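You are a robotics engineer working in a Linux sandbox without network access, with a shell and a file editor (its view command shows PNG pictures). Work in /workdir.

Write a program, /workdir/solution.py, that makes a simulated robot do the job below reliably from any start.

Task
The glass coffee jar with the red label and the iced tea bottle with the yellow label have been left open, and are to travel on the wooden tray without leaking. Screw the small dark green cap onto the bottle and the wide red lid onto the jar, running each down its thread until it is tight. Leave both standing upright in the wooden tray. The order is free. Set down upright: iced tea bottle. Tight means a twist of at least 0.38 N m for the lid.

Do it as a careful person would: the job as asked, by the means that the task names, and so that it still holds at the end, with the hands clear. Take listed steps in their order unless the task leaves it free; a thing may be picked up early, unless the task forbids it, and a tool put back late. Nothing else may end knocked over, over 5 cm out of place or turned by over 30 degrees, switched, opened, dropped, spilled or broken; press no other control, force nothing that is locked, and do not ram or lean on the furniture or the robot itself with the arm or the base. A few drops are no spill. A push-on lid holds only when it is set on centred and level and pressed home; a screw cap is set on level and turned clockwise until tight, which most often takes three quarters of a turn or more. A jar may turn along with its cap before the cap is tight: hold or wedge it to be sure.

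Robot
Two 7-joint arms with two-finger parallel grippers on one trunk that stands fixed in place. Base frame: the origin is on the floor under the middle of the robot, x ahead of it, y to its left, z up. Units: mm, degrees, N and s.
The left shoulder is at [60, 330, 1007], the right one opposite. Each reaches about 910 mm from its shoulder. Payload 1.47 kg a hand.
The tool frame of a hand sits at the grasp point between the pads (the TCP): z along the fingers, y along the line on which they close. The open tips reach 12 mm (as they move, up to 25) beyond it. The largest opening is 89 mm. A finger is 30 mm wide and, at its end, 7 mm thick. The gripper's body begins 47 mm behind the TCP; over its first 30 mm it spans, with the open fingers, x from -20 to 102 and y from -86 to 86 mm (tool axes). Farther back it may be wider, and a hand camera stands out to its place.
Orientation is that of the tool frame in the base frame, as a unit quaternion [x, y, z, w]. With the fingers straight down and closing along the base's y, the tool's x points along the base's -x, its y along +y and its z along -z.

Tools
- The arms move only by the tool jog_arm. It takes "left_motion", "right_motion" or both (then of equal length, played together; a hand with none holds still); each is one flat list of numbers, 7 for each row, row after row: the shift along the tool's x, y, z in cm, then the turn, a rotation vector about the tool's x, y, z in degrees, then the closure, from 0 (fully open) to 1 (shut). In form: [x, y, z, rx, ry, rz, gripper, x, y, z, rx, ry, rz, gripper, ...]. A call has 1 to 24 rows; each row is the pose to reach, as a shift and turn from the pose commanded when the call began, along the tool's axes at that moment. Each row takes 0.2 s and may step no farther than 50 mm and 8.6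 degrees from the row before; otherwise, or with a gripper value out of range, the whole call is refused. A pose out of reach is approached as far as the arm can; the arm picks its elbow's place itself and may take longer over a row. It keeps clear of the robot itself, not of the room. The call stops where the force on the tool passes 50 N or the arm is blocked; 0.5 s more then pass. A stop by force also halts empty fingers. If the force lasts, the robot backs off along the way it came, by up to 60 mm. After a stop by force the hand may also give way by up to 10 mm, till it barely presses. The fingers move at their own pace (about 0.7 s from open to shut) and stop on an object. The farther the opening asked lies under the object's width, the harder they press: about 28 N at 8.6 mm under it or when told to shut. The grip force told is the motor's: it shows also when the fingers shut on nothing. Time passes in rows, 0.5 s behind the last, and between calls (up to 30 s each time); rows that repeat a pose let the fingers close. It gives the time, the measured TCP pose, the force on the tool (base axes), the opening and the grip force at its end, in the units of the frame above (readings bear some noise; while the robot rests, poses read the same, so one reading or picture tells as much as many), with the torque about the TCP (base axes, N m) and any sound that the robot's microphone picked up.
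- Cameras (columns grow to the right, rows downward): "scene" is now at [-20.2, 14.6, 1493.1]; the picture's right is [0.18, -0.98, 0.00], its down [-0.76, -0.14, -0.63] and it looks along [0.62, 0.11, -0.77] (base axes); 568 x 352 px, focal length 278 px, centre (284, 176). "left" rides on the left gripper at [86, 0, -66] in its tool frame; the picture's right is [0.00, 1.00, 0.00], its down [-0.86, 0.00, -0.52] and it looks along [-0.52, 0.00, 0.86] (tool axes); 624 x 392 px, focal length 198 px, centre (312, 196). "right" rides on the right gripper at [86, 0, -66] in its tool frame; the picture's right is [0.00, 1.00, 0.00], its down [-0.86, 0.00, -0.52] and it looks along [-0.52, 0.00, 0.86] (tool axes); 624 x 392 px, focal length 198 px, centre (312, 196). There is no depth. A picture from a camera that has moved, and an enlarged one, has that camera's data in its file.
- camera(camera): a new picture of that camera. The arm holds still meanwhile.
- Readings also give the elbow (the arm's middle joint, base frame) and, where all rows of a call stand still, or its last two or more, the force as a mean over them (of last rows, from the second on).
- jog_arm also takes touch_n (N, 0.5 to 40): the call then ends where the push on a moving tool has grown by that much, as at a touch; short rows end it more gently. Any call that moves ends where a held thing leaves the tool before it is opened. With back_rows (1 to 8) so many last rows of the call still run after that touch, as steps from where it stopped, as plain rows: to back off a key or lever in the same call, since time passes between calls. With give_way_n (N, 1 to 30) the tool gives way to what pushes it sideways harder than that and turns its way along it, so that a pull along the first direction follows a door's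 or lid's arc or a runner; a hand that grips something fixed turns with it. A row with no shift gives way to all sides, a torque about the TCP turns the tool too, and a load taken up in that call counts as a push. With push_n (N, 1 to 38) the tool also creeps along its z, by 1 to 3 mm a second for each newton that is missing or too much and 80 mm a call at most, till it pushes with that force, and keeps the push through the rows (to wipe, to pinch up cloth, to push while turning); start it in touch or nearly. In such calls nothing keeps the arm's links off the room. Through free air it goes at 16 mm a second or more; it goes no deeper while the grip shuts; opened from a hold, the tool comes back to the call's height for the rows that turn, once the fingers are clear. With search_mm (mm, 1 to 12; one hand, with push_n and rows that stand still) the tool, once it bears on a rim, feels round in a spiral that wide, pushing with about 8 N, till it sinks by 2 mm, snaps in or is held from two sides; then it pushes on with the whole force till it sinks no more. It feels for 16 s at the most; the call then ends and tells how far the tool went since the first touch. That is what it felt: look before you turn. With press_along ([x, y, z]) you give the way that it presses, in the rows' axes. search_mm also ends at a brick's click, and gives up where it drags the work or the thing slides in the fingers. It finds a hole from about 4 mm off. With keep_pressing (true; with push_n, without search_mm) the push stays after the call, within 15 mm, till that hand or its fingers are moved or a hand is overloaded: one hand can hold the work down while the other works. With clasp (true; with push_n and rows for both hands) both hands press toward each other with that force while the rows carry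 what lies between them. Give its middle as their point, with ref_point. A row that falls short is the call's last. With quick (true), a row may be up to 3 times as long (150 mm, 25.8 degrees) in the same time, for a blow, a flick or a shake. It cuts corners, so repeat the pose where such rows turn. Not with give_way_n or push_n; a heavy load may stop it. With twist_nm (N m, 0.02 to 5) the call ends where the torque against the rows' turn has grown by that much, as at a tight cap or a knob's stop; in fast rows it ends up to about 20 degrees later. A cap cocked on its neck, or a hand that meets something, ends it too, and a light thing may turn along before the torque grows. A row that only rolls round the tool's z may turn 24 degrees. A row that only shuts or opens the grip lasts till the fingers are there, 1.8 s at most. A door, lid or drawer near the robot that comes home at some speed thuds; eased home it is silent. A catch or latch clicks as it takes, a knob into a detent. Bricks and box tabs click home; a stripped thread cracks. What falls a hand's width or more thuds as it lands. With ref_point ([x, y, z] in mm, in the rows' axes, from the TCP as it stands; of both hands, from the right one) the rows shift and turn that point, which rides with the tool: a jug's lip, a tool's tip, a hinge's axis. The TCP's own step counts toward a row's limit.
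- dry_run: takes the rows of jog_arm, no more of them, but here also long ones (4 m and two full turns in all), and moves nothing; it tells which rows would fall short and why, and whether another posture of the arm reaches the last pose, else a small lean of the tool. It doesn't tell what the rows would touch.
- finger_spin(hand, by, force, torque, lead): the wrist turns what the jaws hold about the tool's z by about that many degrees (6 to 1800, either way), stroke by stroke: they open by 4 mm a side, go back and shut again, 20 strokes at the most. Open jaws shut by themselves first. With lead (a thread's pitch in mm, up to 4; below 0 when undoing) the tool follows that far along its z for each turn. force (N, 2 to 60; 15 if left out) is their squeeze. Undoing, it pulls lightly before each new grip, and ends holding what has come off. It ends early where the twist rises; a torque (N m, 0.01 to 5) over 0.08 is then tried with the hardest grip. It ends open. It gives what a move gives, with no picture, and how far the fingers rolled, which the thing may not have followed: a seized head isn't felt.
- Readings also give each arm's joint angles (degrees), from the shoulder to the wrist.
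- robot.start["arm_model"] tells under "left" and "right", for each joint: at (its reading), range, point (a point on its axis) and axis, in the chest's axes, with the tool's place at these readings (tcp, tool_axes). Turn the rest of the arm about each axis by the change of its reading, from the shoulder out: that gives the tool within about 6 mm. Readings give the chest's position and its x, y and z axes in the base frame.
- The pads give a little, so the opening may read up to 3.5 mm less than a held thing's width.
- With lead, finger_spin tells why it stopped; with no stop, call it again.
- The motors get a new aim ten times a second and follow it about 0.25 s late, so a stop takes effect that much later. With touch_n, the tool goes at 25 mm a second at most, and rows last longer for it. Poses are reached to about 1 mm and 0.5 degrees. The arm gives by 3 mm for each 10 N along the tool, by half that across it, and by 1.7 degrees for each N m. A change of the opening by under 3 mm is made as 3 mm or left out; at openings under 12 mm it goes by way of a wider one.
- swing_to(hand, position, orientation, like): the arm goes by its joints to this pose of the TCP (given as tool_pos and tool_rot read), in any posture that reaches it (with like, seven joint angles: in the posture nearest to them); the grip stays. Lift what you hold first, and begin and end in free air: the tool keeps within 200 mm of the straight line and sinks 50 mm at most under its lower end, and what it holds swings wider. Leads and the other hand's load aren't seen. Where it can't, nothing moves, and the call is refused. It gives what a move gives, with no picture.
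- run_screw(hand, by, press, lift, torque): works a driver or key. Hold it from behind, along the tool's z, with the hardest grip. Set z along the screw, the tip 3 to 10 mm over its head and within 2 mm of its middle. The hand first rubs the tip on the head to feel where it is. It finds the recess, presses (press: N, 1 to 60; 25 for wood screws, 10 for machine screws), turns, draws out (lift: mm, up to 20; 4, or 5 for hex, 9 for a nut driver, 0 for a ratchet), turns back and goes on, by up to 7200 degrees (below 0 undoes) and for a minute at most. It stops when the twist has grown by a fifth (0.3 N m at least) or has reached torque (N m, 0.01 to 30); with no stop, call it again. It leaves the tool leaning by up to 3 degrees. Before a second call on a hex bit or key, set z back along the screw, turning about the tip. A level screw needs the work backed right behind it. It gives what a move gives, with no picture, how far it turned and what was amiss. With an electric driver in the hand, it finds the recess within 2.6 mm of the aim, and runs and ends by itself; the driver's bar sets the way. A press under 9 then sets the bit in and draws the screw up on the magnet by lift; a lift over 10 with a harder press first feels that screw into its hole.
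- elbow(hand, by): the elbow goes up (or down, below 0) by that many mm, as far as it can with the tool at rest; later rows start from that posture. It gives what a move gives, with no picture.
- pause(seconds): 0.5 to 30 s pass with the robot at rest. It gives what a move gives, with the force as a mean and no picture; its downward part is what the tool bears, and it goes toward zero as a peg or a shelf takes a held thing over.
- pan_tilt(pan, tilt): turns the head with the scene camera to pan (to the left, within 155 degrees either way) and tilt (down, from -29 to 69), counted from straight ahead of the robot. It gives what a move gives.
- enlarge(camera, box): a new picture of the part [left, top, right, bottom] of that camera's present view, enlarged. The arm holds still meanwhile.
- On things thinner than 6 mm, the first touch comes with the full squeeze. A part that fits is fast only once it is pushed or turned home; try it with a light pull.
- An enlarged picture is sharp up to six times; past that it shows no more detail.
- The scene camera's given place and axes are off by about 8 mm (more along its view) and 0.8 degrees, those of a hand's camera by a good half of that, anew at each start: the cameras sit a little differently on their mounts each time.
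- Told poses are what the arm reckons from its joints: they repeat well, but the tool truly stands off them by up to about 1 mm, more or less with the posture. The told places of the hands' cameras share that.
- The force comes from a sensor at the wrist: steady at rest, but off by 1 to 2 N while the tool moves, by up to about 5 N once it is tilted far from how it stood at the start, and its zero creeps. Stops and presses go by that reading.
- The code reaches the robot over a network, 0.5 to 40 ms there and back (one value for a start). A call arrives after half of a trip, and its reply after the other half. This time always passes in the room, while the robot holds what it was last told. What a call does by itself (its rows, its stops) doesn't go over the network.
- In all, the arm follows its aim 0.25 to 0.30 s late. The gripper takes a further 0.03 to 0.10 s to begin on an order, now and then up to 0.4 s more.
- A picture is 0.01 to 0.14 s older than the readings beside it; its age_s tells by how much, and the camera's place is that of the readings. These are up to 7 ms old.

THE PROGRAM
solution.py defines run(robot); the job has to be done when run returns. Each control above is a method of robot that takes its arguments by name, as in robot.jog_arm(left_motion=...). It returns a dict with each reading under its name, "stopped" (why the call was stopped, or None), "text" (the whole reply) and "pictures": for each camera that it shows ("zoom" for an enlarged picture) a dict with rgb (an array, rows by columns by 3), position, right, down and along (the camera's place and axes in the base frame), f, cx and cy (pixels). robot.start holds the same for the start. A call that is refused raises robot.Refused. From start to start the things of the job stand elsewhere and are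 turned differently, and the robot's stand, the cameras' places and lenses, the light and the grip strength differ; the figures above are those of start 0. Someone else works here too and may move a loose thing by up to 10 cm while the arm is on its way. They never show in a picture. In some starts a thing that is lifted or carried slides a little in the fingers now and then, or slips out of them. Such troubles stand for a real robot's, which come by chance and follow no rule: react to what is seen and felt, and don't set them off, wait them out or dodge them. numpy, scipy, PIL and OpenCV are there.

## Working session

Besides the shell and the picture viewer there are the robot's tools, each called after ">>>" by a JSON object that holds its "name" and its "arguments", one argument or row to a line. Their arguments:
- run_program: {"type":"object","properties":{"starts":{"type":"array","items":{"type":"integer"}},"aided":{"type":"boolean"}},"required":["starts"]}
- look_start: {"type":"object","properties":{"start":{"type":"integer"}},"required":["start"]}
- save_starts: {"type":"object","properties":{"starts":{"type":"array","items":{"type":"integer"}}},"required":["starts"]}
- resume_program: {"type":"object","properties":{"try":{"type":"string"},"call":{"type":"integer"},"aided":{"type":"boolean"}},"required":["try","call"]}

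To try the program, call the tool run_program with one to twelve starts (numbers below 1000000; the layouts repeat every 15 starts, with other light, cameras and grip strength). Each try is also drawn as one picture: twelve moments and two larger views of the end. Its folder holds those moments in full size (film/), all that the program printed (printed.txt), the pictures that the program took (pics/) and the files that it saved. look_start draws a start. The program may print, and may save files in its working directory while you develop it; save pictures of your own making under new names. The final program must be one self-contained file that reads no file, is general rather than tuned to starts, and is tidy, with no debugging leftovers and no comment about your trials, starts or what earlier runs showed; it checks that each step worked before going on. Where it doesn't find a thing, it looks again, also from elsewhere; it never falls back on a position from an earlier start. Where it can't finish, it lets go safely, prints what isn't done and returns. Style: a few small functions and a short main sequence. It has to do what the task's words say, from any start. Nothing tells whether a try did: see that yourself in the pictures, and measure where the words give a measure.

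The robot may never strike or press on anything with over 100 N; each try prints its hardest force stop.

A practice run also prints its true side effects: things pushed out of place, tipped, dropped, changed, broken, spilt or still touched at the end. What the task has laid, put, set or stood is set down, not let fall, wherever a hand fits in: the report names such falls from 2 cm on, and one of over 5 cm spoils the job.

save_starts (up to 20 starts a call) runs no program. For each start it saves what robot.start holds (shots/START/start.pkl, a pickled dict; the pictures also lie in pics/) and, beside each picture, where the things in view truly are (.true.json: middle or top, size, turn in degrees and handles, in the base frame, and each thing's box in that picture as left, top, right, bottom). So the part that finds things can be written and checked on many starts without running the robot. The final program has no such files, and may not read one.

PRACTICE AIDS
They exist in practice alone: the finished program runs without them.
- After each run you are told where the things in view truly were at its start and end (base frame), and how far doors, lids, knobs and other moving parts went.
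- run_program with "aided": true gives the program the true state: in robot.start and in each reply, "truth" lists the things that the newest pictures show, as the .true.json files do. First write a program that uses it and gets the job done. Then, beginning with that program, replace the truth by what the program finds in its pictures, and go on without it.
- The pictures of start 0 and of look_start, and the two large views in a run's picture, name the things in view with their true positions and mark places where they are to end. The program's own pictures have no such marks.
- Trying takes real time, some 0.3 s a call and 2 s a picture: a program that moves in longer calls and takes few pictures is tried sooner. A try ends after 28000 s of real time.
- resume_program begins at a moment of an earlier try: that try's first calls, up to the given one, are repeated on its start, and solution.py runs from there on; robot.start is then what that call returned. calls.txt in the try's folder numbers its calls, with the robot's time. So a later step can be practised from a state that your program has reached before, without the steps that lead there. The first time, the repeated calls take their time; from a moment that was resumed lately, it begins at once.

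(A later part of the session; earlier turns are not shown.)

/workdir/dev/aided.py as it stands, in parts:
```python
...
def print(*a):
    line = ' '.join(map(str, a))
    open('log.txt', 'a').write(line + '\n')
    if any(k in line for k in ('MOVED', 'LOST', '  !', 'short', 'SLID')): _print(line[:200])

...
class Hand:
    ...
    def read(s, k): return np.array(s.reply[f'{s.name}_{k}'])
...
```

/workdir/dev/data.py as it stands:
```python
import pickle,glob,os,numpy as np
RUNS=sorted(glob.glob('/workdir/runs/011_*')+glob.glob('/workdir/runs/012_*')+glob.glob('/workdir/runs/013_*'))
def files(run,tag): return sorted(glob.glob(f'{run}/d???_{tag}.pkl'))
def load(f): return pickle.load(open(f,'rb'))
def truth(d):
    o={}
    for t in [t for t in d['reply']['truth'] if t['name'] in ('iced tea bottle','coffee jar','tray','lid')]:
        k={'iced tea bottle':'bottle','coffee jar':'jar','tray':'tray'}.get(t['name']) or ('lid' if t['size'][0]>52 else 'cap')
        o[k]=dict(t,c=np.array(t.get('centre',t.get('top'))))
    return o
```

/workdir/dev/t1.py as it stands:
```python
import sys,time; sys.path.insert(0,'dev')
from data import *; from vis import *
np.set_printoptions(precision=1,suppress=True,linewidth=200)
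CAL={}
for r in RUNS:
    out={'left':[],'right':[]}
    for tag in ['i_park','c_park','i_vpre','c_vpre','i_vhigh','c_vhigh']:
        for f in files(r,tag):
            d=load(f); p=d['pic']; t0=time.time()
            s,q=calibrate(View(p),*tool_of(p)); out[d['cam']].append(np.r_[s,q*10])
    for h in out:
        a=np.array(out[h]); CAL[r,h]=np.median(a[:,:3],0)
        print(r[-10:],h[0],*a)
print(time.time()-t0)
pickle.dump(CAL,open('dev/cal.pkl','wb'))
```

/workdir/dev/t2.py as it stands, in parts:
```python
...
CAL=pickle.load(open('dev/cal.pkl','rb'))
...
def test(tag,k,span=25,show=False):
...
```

```bash
cd /workdir && cat > dev/vis.py <<'EOF'
import cv2, numpy as np
from collections import namedtuple
TABLE=900.
Shape = namedtuple('Shape', 'profile patches rings hue')
CAP = Shape([(0,20.3),(14,20.3)], [('green',5,14,.8)], [], -1)
LID = Shape([(0,32.7),(25,32.7)], [('red',5,25,.8)], [], 1)
BOTTLE = Shape([(2,29),(12,32.8),(115,32.8),(130,31),(175,17.8),(202,17.3)], [('yellow',30,110,.06)], [(52.5,32.8),(116.5,32.8)], 0)
JAR = Shape([(4,37.5),(12,39.7),(42,39.7),(62,36),(88,40),(110,39.3),(120,36.5),(132,30.5),(162.5,29.8)], [('dark',70,120,.7)], [], 0)
FINGER = np.array([(15,51.5,-6),(15,51.5,12),(15,44.5,12),(-15,44.5,12),(-15,44.5,-24)],float)
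P = dict(o1=2, o2=4, k=1, tau=.5, n=30, blur=.7, ring=1, r1=2.5, r2=1.2, r3=1, hue=1)

class View:
    def __init__(s, pic, shift=0):
        s.eye = np.array(pic['position']) + shift
        s.axes = np.array([pic['right'], pic['down'], pic['along']])
        s.f, s.centre = pic['f'], np.array([pic['cx'], pic['cy']]) - .5
        rgb = cv2.GaussianBlur(pic['rgb'].astype(np.float32), (0, 0), P['blur'])
        s.rgb = rgb / np.median(rgb, (0, 1))
        r, g, b = np.log(s.rgb + .08).transpose(2, 0, 1)
        red, blue, light = r - g, b - g, (r + g + b) / 3
        s.red = red
        s.masks = dict(green=(red < -.2) & (abs(blue) < .18) & (light < -.3), red=red > .55, yellow=(blue < -.55) & (red < .28),
            wood=(red > .12) & (red < .45) & (blue < -.15) & (light < -.3), dark=(light < -.4) & (abs(red - blue) < .4))
    def project(s, points):
        p = (points - s.eye) @ s.axes.T
        return s.centre + s.f * p[..., :2] / np.maximum(p[..., 2:], 1)
    def sample(s, image, pixels):
        return np.concatenate([cv2.remap(image.astype(np.float32), part.astype(np.float32), None, cv2.INTER_LINEAR, borderMode=cv2.BORDER_REPLICATE) for part in np.array_split(pixels, len(pixels) // 30000 + 1)])
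    def contrast(s, lines, reach, k=0, hue=0):
        tau = P['tau']
        p = s.project(lines)
        n = np.diff(p, axis=1)[..., ::-1] * [-1, 1]
        length = np.linalg.norm(n, axis=-1) + 1e-9
        p, n = (p[:, 1:] + p[:, :-1]) / 2, n * reach / length[..., None]
        def step(a, b):
            if hue: return np.clip(hue * (s.sample(s.red, p + a * n) - s.sample(s.red, p + b * n)), 0, None)
            d = abs(s.sample(s.rgb, p + a * n) - s.sample(s.rgb, p + b * n)).sum(-1)
            return d / (d + tau)
        c = step(-1, 1) - (k * step(P['o1'], P['o2']) if k else 0)
        return (c * length).sum(1) / length.sum(1)

def spread(corners, n):
    corners = np.array(corners, float)
    s = np.r_[0, np.cumsum(np.linalg.norm(np.diff(corners, axis=0), axis=1))]
    return np.stack([np.interp(np.linspace(0, s[-1], n), s, c) for c in corners.T], -1)

def outline(view, profile, feet):
    n = P['n']
    h, r = spread(profile, n).T
    d = view.eye - feet
    edge = np.arccos(np.clip((r + np.gradient(r, h) * (d[:, 2:] - h)) / np.hypot(d[:, :1], d[:, 1:2]), -1, 1))
    t = np.linspace(-1, 1, n)
    angle = np.hstack([edge[:, :1] * t, edge, np.pi + (np.pi - edge[:, -1:]) * t, -edge[:, ::-1]]) + np.arctan2(d[:, 1:2], d[:, :1])
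    h, r = (np.r_[[v[0]] * n, v, [v[-1]] * n, v[::-1]] for v in (h, r))
    return feet[:, None] + np.stack([r * np.cos(angle), r * np.sin(angle), h + 0 * angle], -1)

def colouring(view, shape, feet):
    k = np.arange(40); score = 1
    for colour, low, high, share in shape.patches:
        r = .8 * shape.profile[0][1] * np.sqrt(k * .37 % 1)
        inside = np.c_[r * np.cos(k * 2.4), r * np.sin(k * 2.4), np.linspace(low, high, 40)]
        score = score * np.minimum(view.sample(view.masks[colour], view.project(feet[:, None] + inside)).mean(1) / share, 1)
    return score

def grid(centre, span, step):
    return centre + np.stack(np.meshgrid(*[np.arange(-s, s + step / 2, step) for s in span]), -1).reshape(-1, len(span))

def find(view, shape, guess, span):
    mm = np.linalg.norm(guess - view.eye) / view.f
    step = 2 * mm; span = np.array(span, float)
    for reach in (P['r1'], P['r2'], P['r3']):
        feet = grid(guess, span, step)
        if reach == P['r1']:
            c = colouring(view, shape, feet); keep = c >= .5 * c.max(); feet = feet[keep]; c = c[keep]
        score = view.contrast(outline(view, shape.profile, feet), reach, P['k'] * (not shape.hue), shape.hue * P['hue'])
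        for h, r in shape.rings:
            score += P['ring'] * .25 * view.contrast(outline(view, [(h, r), (h + 1, r)], feet)[:, :P['n']], reach)
        score *= c; c = c[score.argmax()] if np.ndim(c) else c
        guess, span, step = feet[score.argmax()], (span > 0) * 2 * step, step / 3
    return guess, score.max()

def calibrate(view, tcp, rot, finger=FINGER):
    shift = np.zeros(3)
    for span, step, reach in ((15, 1.5, 2.5), (2.4, .4, 1), (.3, .1, 1)):
        shifts = grid(shift, [span] * 3, step)
        score = sum(view.contrast(tcp + ((spread(finger, 50) * [1, side, 1])[::side] - shifts[:, None]) @ rot.T, reach) for side in (1, -1)) / 2
        shift = shifts[score.argmax()]
    return shift, score.max()

def tool_of(pic):
    A = np.array([pic['right'], pic['down'], pic['along']])
    a = np.radians(31.17)
    B = np.array([[0, 1, 0], [-np.cos(a), 0, -np.sin(a)], [-np.sin(a), 0, np.cos(a)]])
    R = A.T @ B
    return pic['position'] - R @ [86, 0, -66], R
EOF
python3 dev/t1.py >/dev/null; python3 dev/t2.py
python3 - <<'EOF'
import sys; sys.path.insert(0,'dev')
from t2 import *
import vis
base=dict(P)
for ch in (dict(k=.5),dict(o1=3,o2=5),dict(tau=.2),dict(tau=1.5),dict(ring=2),dict(n=60),dict(r2=1.5,r3=1.5),dict(blur=.4)):
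    P.update(base); P.update(ch); print(ch)
    for t,k in (('i_','bottle'),('c_','jar')):
        for tag in ('vpre','vnear'): test(t+tag,k)
EOF
```

```text
i_caphigh cap     21 mean [1.7 0.4 0.  1.8] sd [2.1 1.3 0.  0.2] min [-3.4 -1.5 -0.   1.5] max [4.6 3.7 0.  2.4] t 0.03
i_caplow  cap     21 mean [ 0.5 -0.4  0.   1.1] sd [1.4 1.  0.  0.2] min [-1.  -2.2 -0.   0.3] max [3.4 1.1 0.  1.6] t 0.04
i_capat   cap     21 mean [ 0.3 -0.   0.   1.1] sd [0.9 0.9 0.  0.2] min [-0.6 -2.1 -0.   0.6] max [3.5 2.1 0.  1.5] t 0.05
i_caplift cap     21 mean [-0.3 -0.2 -0.   1.1] sd [0.6 0.8 0.  0.3] min [-1.3 -1.6 -0.   0.6] max [1.4 1.6 0.  1.7] t 0.04
i_wait    cap     8 mean [1.  0.4 0.  0.9] sd [1.  1.5 0.  0.2] min [-0.2 -1.7 -0.   0.7] max [3.1 3.2 0.  1.2] t 0.05
i_nhigh   cap     20 mean [ 0.8 -1.2  0.   1.1] sd [1.9 0.7 0.  0.2] min [-1.6 -3.  -0.   0.7] max [ 3.7 -0.1  0.   1.6] t 0.05
i_chigh   cap     17 mean [-1.2  0.  -1.2  2.3] sd [0.6 1.6 0.6 0.3] min [-2.1 -1.9 -2.1  1.9] max [-0.   2.7 -0.   2.8] t 0.03
i_cnear   cap     17 mean [-1.1 -0.2 -1.2  2. ] sd [0.4 1.5 0.4 0.3] min [-2.1 -2.3 -2.1  1.6] max [-0.1  2.4 -0.1  2.7] t 0.04
i_placed  cap     17 mean [-1.  -0.1 -1.   2.8] sd [0.3 0.6 0.3 0.2] min [-1.6 -0.9 -1.7  2.4] max [-0.5  1.1 -0.5  3.3] t 0.04
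c_caphigh lid     17 mean [ 2.7  1.3 -0.   3.2] sd [1.  1.6 0.  0.3] min [ 0.9 -0.7 -0.   2.7] max [4.8 5.5 0.  3.7] t 0.03
c_caplow  lid     17 mean [2.5 1.8 0.  1.9] sd [1.4 1.2 0.  0.6] min [-0.8 -2.1 -0.   0.8] max [4.5 3.4 0.  2.7] t 0.05
c_capat   lid     17 mean [ 1.1  0.7 -0.   1.8] sd [1.7 1.4 0.  0.4] min [-1.6 -1.7 -0.   1.1] max [4.3 3.3 0.  2.3] t 0.06
c_caplift lid     17 mean [0.9 0.  0.  1.8] sd [1.7 0.9 0.  0.4] min [-1.  -1.6 -0.   1.1] max [5.6 2.2 0.  2.4] t 0.06
c_wait    lid     6 mean [ 0.7 -0.1  0.   1.9] sd [2.2 0.4 0.  0.2] min [-1.2 -0.7 -0.   1.6] max [5.1 0.4 0.  2.2] t 0.07
c_nhigh   lid     17 mean [ 0.9 -0.1  0.   2.1] sd [2.2 1.2 0.  0.2] min [-2.7 -2.6 -0.   1.7] max [4.8 2.2 0.  2.4] t 0.05
c_chigh   lid     17 mean [-1.1 -0.3 -1.1  3.1] sd [0.6 1.3 0.6 0.3] min [-2.2 -2.4 -2.2  2.6] max [0.3 2.4 0.3 3.9] t 0.02
c_cnear   lid     17 mean [-0.4 -1.1 -0.4  2.4] sd [1.2 1.4 1.2 0.3] min [-1.7 -3.2 -1.7  2. ] max [2.1 1.6 2.2 3. ] t 0.03
c_placed  lid     17 mean [0.7 0.9 0.7 2. ] sd [1.  1.6 1.  0.3] min [-0.7 -1.4 -0.8  1.7] max [2.3 3.8 2.3 3. ] t 0.03
i_vhigh   bottle  20 mean [-0.   3.7 -2.6  4. ] sd [ 0.  10.6  9.6  1.2] min [ -0.1  -0.6 -41.4   0. ] max [ 0.  49.6  3.7  5.6] t 0.03
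i_vpre    bottle  20 mean [0.  0.5 0.1 5.5] sd [0.  0.9 1.2 0.6] min [-0.  -1.2 -2.5  4.3] max [0.  2.5 3.  6.8] t 0.05
i_vnear   bottle  20 mean [0.  0.3 0.3 4.5] sd [0.  0.8 1.  0.5] min [-0.  -0.7 -2.1  3.4] max [0.  2.8 2.4 5.1] t 0.07
c_vhigh   jar     17 mean [ 0.  -0.1  0.5  2.6] sd [0.  1.3 1.2 0.6] min [-0.  -1.6 -1.1  1.8] max [0.  3.5 2.8 4. ] t 0.03
c_vpre    jar     17 mean [-0.  -0.1  2.   3.7] sd [0.  1.2 2.6 0.6] min [-0.  -3.7 -0.2  2.6] max [ 0.   1.9 11.9  4.7] t 0.04
c_vnear   jar     17 mean [0.  0.1 0.2 3.1] sd [0.  0.6 1.2 0.6] min [-0.  -1.1 -1.4  2.2] max [0.  1.5 2.2 4. ] t 0.05
i_scene   cap     21 mean [1.3 1.3 0.  2. ] sd [9.5 8.7 0.  0.3] min [-16.4 -10.1   0.    1.7] max [13.7 22.8  0.   2.9] t 0.12
i_scene   lid     21 mean [3.7 0.8 0.  4.2] sd [9.  9.3 0.  0.7] min [-14.7 -18.7   0.    3.2] max [17.4 13.5  0.   6. ] t 0.11
i_scene   bottle  21 mean [2.2 0.2 0.  5.8] sd [8.9 7.5 0.  0.5] min [-15.3 -12.7   0.    4.7] max [13.9 14.4  0.   6.7] t 0.18
i_scene   jar     21 mean [ -5.6 -15.6   0.    3. ] sd [30.1 53.2  0.   0.7] min [-125.1 -212.     0.     1.6] max [15.7 11.7  0.   4.4] t 0.26
{'k': 0.5}
i_vpre    bottle  20 mean [-0.   0.4  0.3  6.8] sd [0.  0.9 1.1 0.5] min [-0.  -1.1 -2.2  5.6] max [0.  2.4 2.7 7.7] t 0.07
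i_vnear   bottle  20 mean [-0.   0.4  0.7  5.9] sd [0.  1.  0.8 0.4] min [-0.  -0.8 -0.4  4.9] max [0.  3.5 2.2 6.4] t 0.07
c_vpre    jar     17 mean [-0.   0.1  2.4  4.6] sd [0.  0.8 2.2 0.6] min [-0.  -1.4  0.1  3.2] max [0.  1.5 9.6 5.4] t 0.05
c_vnear   jar     17 mean [0.  0.1 0.6 4.2] sd [0.  0.6 1.  0.4] min [-0.  -1.1 -1.3  3.5] max [0.  1.7 2.2 4.9] t 0.05
{'o1': 3, 'o2': 5}
i_vpre    bottle  20 mean [-0.   0.4  0.4  6.1] sd [0.  1.  1.1 0.5] min [-0.  -1.  -2.   4.8] max [0.  2.7 2.8 7.3] t 0.07
i_vnear   bottle  20 mean [-0.   0.4  0.7  5.1] sd [0.  0.8 0.8 0.5] min [-0.  -0.4 -0.6  3.6] max [0.  2.3 2.5 5.8] t 0.08
c_vpre    jar     17 mean [-0.   0.1  1.9  4.1] sd [0.  0.8 1.3 0.4] min [-0.  -1.4  0.3  3.2] max [0.  1.4 3.9 4.9] t 0.05
c_vnear   jar     17 mean [-0.   0.   0.8  3.5] sd [0.  0.6 0.8 0.6] min [-0.  -1.1 -0.6  2.6] max [0.  1.8 2.1 4.6] t 0.05
{'tau': 0.2}
i_vpre    bottle  20 mean [ 0.   0.4 -0.4  6.8] sd [0.  0.9 1.4 0.6] min [-0.  -1.5 -4.   5.8] max [0.  2.5 2.7 8.2] t 0.08
i_vnear   bottle  20 mean [ 0.   0.3 -0.2  5.8] sd [0.  0.7 1.5 0.4] min [-0.  -0.8 -4.4  4.8] max [0.  2.1 2.7 6.4] t 0.08
c_vpre    jar     17 mean [-0.   0.   2.2  3.9] sd [0.  1.2 2.7 0.6] min [-0.  -3.7 -0.3  2.7] max [ 0.   1.9 11.7  4.8] t 0.05
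c_vnear   jar     17 mean [-0.   0.3  0.7  3.3] sd [0.  0.9 3.6 0.7] min [-0.  -1.  -1.4  1.3] max [ 0.   2.7 14.9  4.3] t 0.05
{'tau': 1.5}
i_vpre    bottle  20 mean [0.  0.4 0.2 3.4] sd [0.  1.  1.  0.4] min [-0.  -1.1 -2.1  2.3] max [0.  2.6 2.4 4.2] t 0.06
i_vnear   bottle  20 mean [-0.   0.4  0.7  2.7] sd [0.  1.  0.9 0.4] min [-0.  -0.7 -0.7  1.7] max [0.  3.6 2.4 3.2] t 0.09
c_vpre    jar     17 mean [-0.   0.1  1.7  2.6] sd [0.  0.8 1.2 0.5] min [-0.  -1.4 -0.   1.6] max [0.  1.6 4.3 3.4] t 0.05
c_vnear   jar     17 mean [0.  0.1 0.1 2.1] sd [0.  0.7 1.1 0.5] min [-0.  -1.2 -1.4  1.4] max [0.  1.7 2.3 2.9] t 0.05
{'ring': 2}
i_vpre    bottle  20 mean [-0.   0.4  0.3  8.2] sd [0.  0.9 1.1 0.7] min [-0.  -1.2 -1.9  6.7] max [0.  2.5 3.  9.4] t 0.06
i_vnear   bottle  20 mean [-0.   0.4  0.7  7. ] sd [0.  1.  0.9 0.6] min [-0.  -0.7 -0.6  5.7] max [0.  3.6 2.3 7.8] t 0.08
c_vpre    jar     17 mean [-0.   0.1  1.5  3.7] sd [0.  0.8 1.1 0.6] min [-0.  -1.4 -0.2  2.4] max [0.  1.7 4.  4.7] t 0.05
c_vnear   jar     17 mean [0.  0.1 0.  3.1] sd [0.  0.7 1.1 0.5] min [-0.  -1.1 -1.3  2.3] max [0.  1.6 2.3 4. ] t 0.06
{'n': 60}
i_vpre    bottle  20 mean [ 0.   0.4 -0.   5.5] sd [0.  1.1 1.  0.5] min [-0.  -1.3 -2.4  4.2] max [0.  3.5 2.  6.6] t 0.12
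i_vnear   bottle  20 mean [-0.   0.4  0.4  4.4] sd [0.  0.9 1.1 0.5] min [-0.  -1.3 -2.5  3.1] max [0.  2.4 2.7 5. ] t 0.12
c_vpre    jar     17 mean [-0.   0.1  1.4  3.7] sd [0.  0.7 1.2 0.6] min [-0.  -1.2 -0.3  2.4] max [0.  1.6 4.1 4.5] t 0.09
c_vnear   jar     17 mean [ 0.   0.1 -0.1  3. ] sd [0.  0.6 0.8 0.5] min [-0.  -1.  -1.6  2.3] max [0.  1.6 1.4 3.9] t 0.09
{'r2': 1.5, 'r3': 1.5}
i_vpre    bottle  20 mean [-0.   0.4  0.3  6.5] sd [0.  1.  1.1 0.5] min [-0.  -1.1 -1.8  5.5] max [0.  2.7 2.6 7.8] t 0.07
i_vnear   bottle  20 mean [-0.   0.3  0.6  5.6] sd [0.  0.8 0.9 0.5] min [-0.  -0.6 -0.8  4.1] max [0.  2.  2.2 6.4] t 0.08
c_vpre    jar     17 mean [-0.   0.   2.2  4.1] sd [0.  0.9 1.3 0.4] min [-0.  -1.5  0.8  3.5] max [0.  1.4 5.4 5. ] t 0.04
c_vnear   jar     17 mean [0.  0.  0.7 3.6] sd [0.  0.7 1.  0.5] min [-0.  -1.2 -1.3  2.7] max [0.  1.9 2.4 4.5] t 0.05
{'blur': 0.4}
i_vpre    bottle  20 mean [-0.   0.5  0.1  6. ] sd [0.  1.1 1.1 0.6] min [-0.  -1.3 -2.2  4.4] max [0.  3.9 2.6 6.9] t 0.06
i_vnear   bottle  20 mean [-0.   0.3  0.6  4.9] sd [0.  0.8 0.9 0.6] min [-0.  -0.8 -0.7  3.5] max [0.  2.9 2.4 6. ] t 0.07
c_vpre    jar     17 mean [-0.   0.1  1.7  3.9] sd [0.  0.8 1.6 0.7] min [-0.  -1.4 -0.1  2.5] max [0.  1.8 5.3 4.9] t 0.04
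c_vnear   jar     17 mean [ 0.   0.2 -0.2  3.4] sd [0.  0.6 1.1 0.5] min [-0.  -1.  -1.4  2.5] max [0.  1.6 2.1 4.2] t 0.04
```

```bash
cd /workdir && python3 - <<'EOF'
s=open('dev/vis.py').read()
s=s.replace("P = dict(o1=2, o2=4, k=1, tau=.5, n=30, blur=.7, ring=1, r1=2.5, r2=1.2, r3=1, hue=1)","P = dict(o1=3, o2=5, k=.7, tau=.7, n=40, blur=.7, ring=1.5, r1=2.5, r2=1.2, r3=1, hue=0)")
s=s.replace("P['k'] * (not shape.hue)","P['k']")
open('dev/vis.py','w').write(s)
EOF
python3 dev/t1.py >/dev/null; python3 dev/t2.py
python3 - <<'EOF'
import sys; sys.path.insert(0,'dev')
from t2 import *
import vis
test('i_vhigh','bottle',show=True)
base=dict(P)
for ch in (dict(k=0),dict(tau=.3)):
    P.update(base); P.update(ch); print(ch)
    for t,k in (('i_','cap'),('c_','lid')):
        for tag in ('caplow','capat','caplift','wait','nhigh'): test(t+tag,k)
EOF
```

```text
i_caphigh cap     21 mean [ 0.4 -0.3  0.   4.3] sd [1.2 1.2 0.  0.3] min [-1.6 -2.  -0.   3.8] max [2.2 3.1 0.  4.7] t 0.04
i_caplow  cap     21 mean [ 1.  -0.1  0.   3.6] sd [0.5 0.4 0.  0.4] min [ 0.2 -0.6 -0.   2.1] max [1.9 0.6 0.  4.3] t 0.05
i_capat   cap     21 mean [ 1.4 -0.2  0.   3.2] sd [0.4 0.8 0.  0.6] min [ 0.6 -1.4 -0.   2.2] max [2.2 1.6 0.  4.2] t 0.06
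i_caplift cap     21 mean [1.1 0.2 0.  3.3] sd [0.7 0.6 0.  0.7] min [ 0.  -0.9 -0.   1.8] max [2.5 1.6 0.  4.4] t 0.05
i_wait    cap     8 mean [ 2.5 -1.   0.   2.9] sd [1.1 0.8 0.  0.3] min [ 1.4 -2.8 -0.   2.5] max [ 4.7 -0.1  0.   3.4] t 0.05
i_nhigh   cap     20 mean [1.7 0.4 0.  3. ] sd [0.8 0.7 0.  0.5] min [ 0.1 -1.4 -0.   2.5] max [3.6 1.7 0.  4.2] t 0.06
i_chigh   cap     17 mean [-0.3 -0.4 -0.3  3.9] sd [0.7 1.1 0.7 0.6] min [-1.5 -2.5 -1.5  2.7] max [0.8 2.3 0.8 4.8] t 0.04
i_cnear   cap     17 mean [-0.2 -0.1 -0.2  3.6] sd [1.  0.9 1.1 0.7] min [-1.3 -1.7 -1.3  2.5] max [2.2 2.  2.2 4.7] t 0.04
i_placed  cap     17 mean [-0.7 -0.1 -0.7  3.2] sd [0.3 0.7 0.3 0.3] min [-1.2 -1.2 -1.2  2.7] max [-0.1  1.4 -0.1  3.8] t 0.04
c_caphigh lid     17 mean [ 1.4  0.9 -0.   3.2] sd [1.1 1.2 0.  0.3] min [-0.3 -0.6 -0.   2.7] max [4.2 3.9 0.  4.1] t 0.04
c_caplow  lid     17 mean [2.6 0.6 0.  2.5] sd [1.  1.6 0.  0.6] min [ 0.4 -2.1 -0.   1.4] max [4.5 2.7 0.  3.2] t 0.06
c_capat   lid     17 mean [ 3.  -0.1  0.   2.3] sd [1.3 1.7 0.  0.5] min [-0.9 -3.2 -0.   1.6] max [4.4 3.  0.  3.1] t 0.10
c_caplift lid     17 mean [1.6 0.2 0.  2.3] sd [1.6 1.1 0.  0.4] min [-0.8 -1.9 -0.   1.5] max [4.6 2.5 0.  2.7] t 0.09
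c_wait    lid     6 mean [1.3 0.6 0.  2.6] sd [1.7 1.  0.  0.3] min [-0.4 -0.8 -0.   2.3] max [4.  1.9 0.  3.1] t 0.08
c_nhigh   lid     17 mean [ 1.8 -0.9  0.   2.8] sd [1.5 1.1 0.  0.2] min [-1.5 -3.3 -0.   2.5] max [3.9 1.3 0.  3.3] t 0.07
c_chigh   lid     17 mean [-2.2  0.5 -2.2  3.8] sd [0.5 1.  0.5 0.4] min [-3.1 -0.6 -3.1  3.1] max [-0.9  3.3 -0.9  4.6] t 0.03
c_cnear   lid     17 mean [-1.9  0.3 -1.9  2.6] sd [0.8 0.8 0.8 0.3] min [-2.8 -0.7 -2.8  2.2] max [0.2 2.7 0.2 3.1] t 0.05
c_placed  lid     17 mean [-1.2  0.2 -1.2  2.6] sd [0.8 0.9 0.8 0.3] min [-2.2 -1.2 -2.2  2. ] max [1.3 1.9 1.3 2.9] t 0.06
i_vhigh   bottle  20 mean [-0.   3.6 -2.2  4.9] sd [ 0.  10.6  9.4  1.3] min [ -0.1  -1.6 -41.4   0. ] max [ 0.  49.6  3.7  6.4] t 0.05
i_vpre    bottle  20 mean [-0.   0.5  0.5  7. ] sd [0.  1.1 1.  0.5] min [-0.  -1.  -1.5  5.7] max [0.  3.4 2.4 7.9] t 0.07
i_vnear   bottle  20 mean [-0.   0.3  0.7  6.1] sd [0.  0.8 0.8 0.5] min [-0.  -0.6 -0.4  4.9] max [0.  2.2 2.3 6.7] t 0.08
c_vhigh   jar     17 mean [ 0.  -0.3  1.6  2.8] sd [0.  1.3 1.3 0.5] min [-0.  -2.8 -0.4  2.1] max [0.  3.2 4.2 4. ] t 0.04
c_vpre    jar     17 mean [-0.   0.1  2.1  4.1] sd [0.  0.7 1.4 0.4] min [-0.  -1.1  0.2  3.2] max [0.  1.5 4.8 5. ] t 0.05
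c_vnear   jar     17 mean [-0.   0.   0.8  3.6] sd [0.  0.6 0.7 0.5] min [-0.  -1.1 -0.6  2.8] max [0.  1.4 2.3 4.5] t 0.05
i_scene   cap     21 mean [ 2.8 -0.   0.   5.4] sd [8.9 8.6 0.  0.3] min [-14.1 -12.1   0.    4.6] max [16.  19.9  0.   5.9] t 0.12
i_scene   lid     21 mean [2.3 0.9 0.  4.6] sd [9.5 9.5 0.  0.3] min [-17.7 -18.4   0.    4. ] max [16.2 13.2  0.   5.3] t 0.12
i_scene   bottle  21 mean [2.3 0.2 0.  6.6] sd [9.1 7.5 0.  0.5] min [-15.3 -12.3   0.    5.6] max [14.7 14.8  0.   7.6] t 0.18
i_scene   jar     21 mean [3.3 0.4 0.  3.2] sd [9.4 8.  0.  0.5] min [-15.2 -14.8   0.    2.3] max [16.1 12.1  0.   4.3] t 0.28
011_start1 [0.  2.  0.4 5. ]
012_start0 [0.  1.1 2.  4.6]
12_start10 [ 0.  -0.7  1.4  5.4]
12_start11 [ 0.  -2.7  1.1  4.7]
12_start12 [-0.   2.6  0.1  4.4]
012_start2 [-0.   0.7  3.2  6.4]
012_start3 [ -0.1  34.3 -35.5   0. ]
012_start4 [-0.   4.   0.3  4.8]
012_start5 [ 0.  -1.4  1.5  5.3]
012_start7 [-0.   0.3 -3.2  3.7]
012_start8 [-0.   2.2  0.3  4.9]
012_start9 [-0.   1.3 -0.8  6.4]
_start1010 [ 0.  -0.2  3.5  5.7]
_start1011 [-0.   1.1 -0.8  5. ]
_start1018 [0.  2.  1.1 5.8]
_start1019 [0.  0.8 0.8 5.6]
start20003 [-0.   1.3 -2.9  4.4]
start20004 [ 0.   0.4 -1.   5.4]
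start31415 [-0.   2.5 -0.8  5.1]
3_start777 [-0.   0.8 -0.5  5.5]
i_vhigh   bottle  20 mean [-0.   2.6 -1.5  4.9] sd [0.  7.4 8.  1.3] min [ -0.1  -2.7 -35.5   0. ] max [ 0.  34.3  3.5  6.4] t 0.06
{'k': 0}
i_caplow  cap     21 mean [ 1.  -0.1  0.   4.8] sd [0.5 0.4 0.  0.5] min [ 0.1 -0.5 -0.   2.8] max [1.8 0.6 0.  5.6] t 0.05
i_capat   cap     21 mean [ 1.3 -0.2  0.   4.1] sd [0.4 0.7 0.  0.6] min [ 0.7 -1.4 -0.   3. ] max [2.1 1.6 0.  5. ] t 0.06
i_caplift cap     21 mean [1.1 0.1 0.  4.1] sd [0.6 0.5 0.  0.7] min [-0.  -0.9 -0.   2.6] max [2.2 1.1 0.  5.1] t 0.05
i_wait    cap     8 mean [ 2.6 -1.3  0.   4. ] sd [1.  0.7 0.  0.3] min [ 1.3 -2.7 -0.   3.5] max [ 4.4 -0.2  0.   4.3] t 0.06
i_nhigh   cap     20 mean [1.5 0.4 0.  4.3] sd [1.  0.7 0.  0.5] min [-0.4 -1.2 -0.   3.7] max [3.6 1.7 0.  5.4] t 0.06
c_caplow  lid     17 mean [2.4 0.6 0.  3.3] sd [1.6 1.5 0.  0.7] min [ 0.3 -2.2 -0.   1.8] max [7.2 2.6 0.  4.2] t 0.06
c_capat   lid     17 mean [ 3.   0.6 -0.   3.1] sd [1.6 1.9 0.  0.5] min [-0.7 -3.9 -0.   2.1] max [6.7 3.  0.  3.8] t 0.08
c_caplift lid     17 mean [1.2 0.3 0.  3. ] sd [1.5 1.2 0.  0.4] min [-0.8 -2.  -0.   1.9] max [4.2 2.6 0.  3.5] t 0.09
c_wait    lid     6 mean [1.3 0.7 0.  3.2] sd [1.7 1.  0.  0.3] min [-0.4 -0.7 -0.   2.9] max [3.8 2.  0.  3.8] t 0.10
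c_nhigh   lid     17 mean [ 1.8 -0.8  0.   3.7] sd [1.5 1.5 0.  0.2] min [-1.7 -3.2 -0.   3.4] max [3.7 2.6 0.  4.5] t 0.10
{'tau': 0.3}
i_caplow  cap     21 mean [ 0.9 -0.1  0.   4.5] sd [0.5 0.4 0.  0.5] min [ 0.1 -0.7 -0.   2.5] max [1.8 0.5 0.  5.1] t 0.05
i_capat   cap     21 mean [ 1.3 -0.   0.   4.1] sd [0.4 0.7 0.  0.7] min [ 0.7 -1.3 -0.   2.6] max [2.3 1.3 0.  5.4] t 0.07
i_caplift cap     21 mean [ 1.1  0.1 -0.   4.2] sd [0.6 0.6 0.  0.9] min [ 0.  -1.1 -0.   2.4] max [2.2 1.3 0.  5.4] t 0.07
i_wait    cap     8 mean [ 2.6 -1.2  0.   3.6] sd [1.1 0.8 0.  0.4] min [ 1.3 -2.8 -0.   2.9] max [ 4.6 -0.1  0.   4.3] t 0.07
i_nhigh   cap     20 mean [1.5 0.5 0.  3.8] sd [0.9 0.7 0.  0.4] min [-0.3 -1.2 -0.   3.3] max [3.5 2.1 0.  4.8] t 0.08
c_caplow  lid     17 mean [2.6 0.7 0.  3.3] sd [1.4 1.5 0.  0.7] min [-0.  -2.4 -0.   1.9] max [5.5 2.8 0.  4.3] t 0.07
c_capat   lid     17 mean [3.  0.  0.  3.1] sd [1.3 1.6 0.  0.5] min [-0.7 -2.7 -0.   2.1] max [4.5 3.  0.  3.8] t 0.10
c_caplift lid     17 mean [1.9 0.6 0.  3. ] sd [1.3 1.5 0.  0.5] min [-0.1 -2.3 -0.   2. ] max [3.8 2.6 0.  3.6] t 0.09
c_wait    lid     6 mean [1.4 0.9 0.  3.4] sd [1.4 0.9 0.  0.3] min [-0.5 -0.3 -0.   2.9] max [3.6 2.1 0.  3.9] t 0.12
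c_nhigh   lid     17 mean [ 1.7 -1.   0.   3.6] sd [1.3 1.3 0.  0.2] min [-1.5 -3.2 -0.   3.3] max [3.4 1.3 0.  4.4] t 0.10
```

```bash
cd /workdir && cat > dev/t5.py <<'EOF'
import sys; sys.path.insert(0,'dev')
from t2 import *
import vis
from scipy.optimize import minimize
for t,k,x0 in (('i_','cap',[20,20,14]),('c_','lid',[32,32,25])):
    V=[]
    for r in RUNS:
        for tag in ('caplow','capat'):
            for f in files(r,t+tag):
                d=load(f);p=d['pic'];tcp,R=tool_of(p); V.append((View(p,R@CAL[r,d['cam']]),np.r_[truth(d)[k]['c'][:2],900],R))
    def sc(x,show=False):
        tot=0;E=[]
        for v,c,R in V:
            feet=grid(c+R@[1,0,0],[2.4,2.4,0],.4); s=v.contrast(outline(v,[(0,x[0]),(x[2],x[1])],feet),1,.7); tot+=s.max(); E.append(R.T@(feet[s.argmax()]-c))
        if show: print(np.mean(E,0),np.std(E,0))
        return -tot/len(V)
    res=minimize(sc,x0,method='Nelder-Mead',options=dict(initial_simplex=np.vstack([x0,x0-np.eye(3)*1.2]),xatol=.1,fatol=.001,maxfev=70))
    print(k,np.round(res.x,2),res.fun); sc(res.x,True)
# finger model
V=[]
for r in RUNS[::2]:
    for f in files(r,'i_park'):
        d=load(f);p=d['pic']; V.append((View(p),*tool_of(p),CAL[r,d['cam']]))
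def fing(x): return np.array([(x[0],x[1],-6),(x[0],x[1],x[2]),(x[0],44.5,x[2]),(-x[0],44.5,x[2]),(-x[0],44.5,-24)])
def sc(x,show=False):
    tot=0;S=[]
    for v,tcp,R,s0 in V:
        shifts=grid(s0+[0,0,x[2]-12],[1.6,0,1.6],.2)
        s=sum(v.contrast(tcp+((spread(fing(x),50)*[1,side,1])[::side]-shifts[:,None])@R.T,1) for side in (1,-1))/2
        tot+=s.max(); S.append(shifts[s.argmax()]-s0)
    if show: print(np.mean(S,0))
    return -tot/len(V)
x0=np.array([15,51.5,12.])
res=minimize(lambda y: sc([*y,12]),x0[:2],method='Nelder-Mead',options=dict(xatol=.05,fatol=.001)); print(res.x,res.fun,sc(x0)); sc([*res.x,12],True)
print(np.mean(list(CAL.values()),0),np.std(list(CAL.values()),0))
EOF
python3 dev/t5.py
```

```text
cap [19.6 19.3 13.9] -0.4812351993071625
[ 1.1 -0.1  0. ] [0.5 0.4 0. ]
lid [32.4 31.4 24.1] -0.4554590485321268
[ 0.7  0.2 -0. ] [0.6 0.7 0. ]
[14.8 51.9] -0.6463500896047897 -0.6429418767348886
[ 0.2  0.  -0.1]
[0.5 0.1 1.6] [3.4 2.6 3.8]
```

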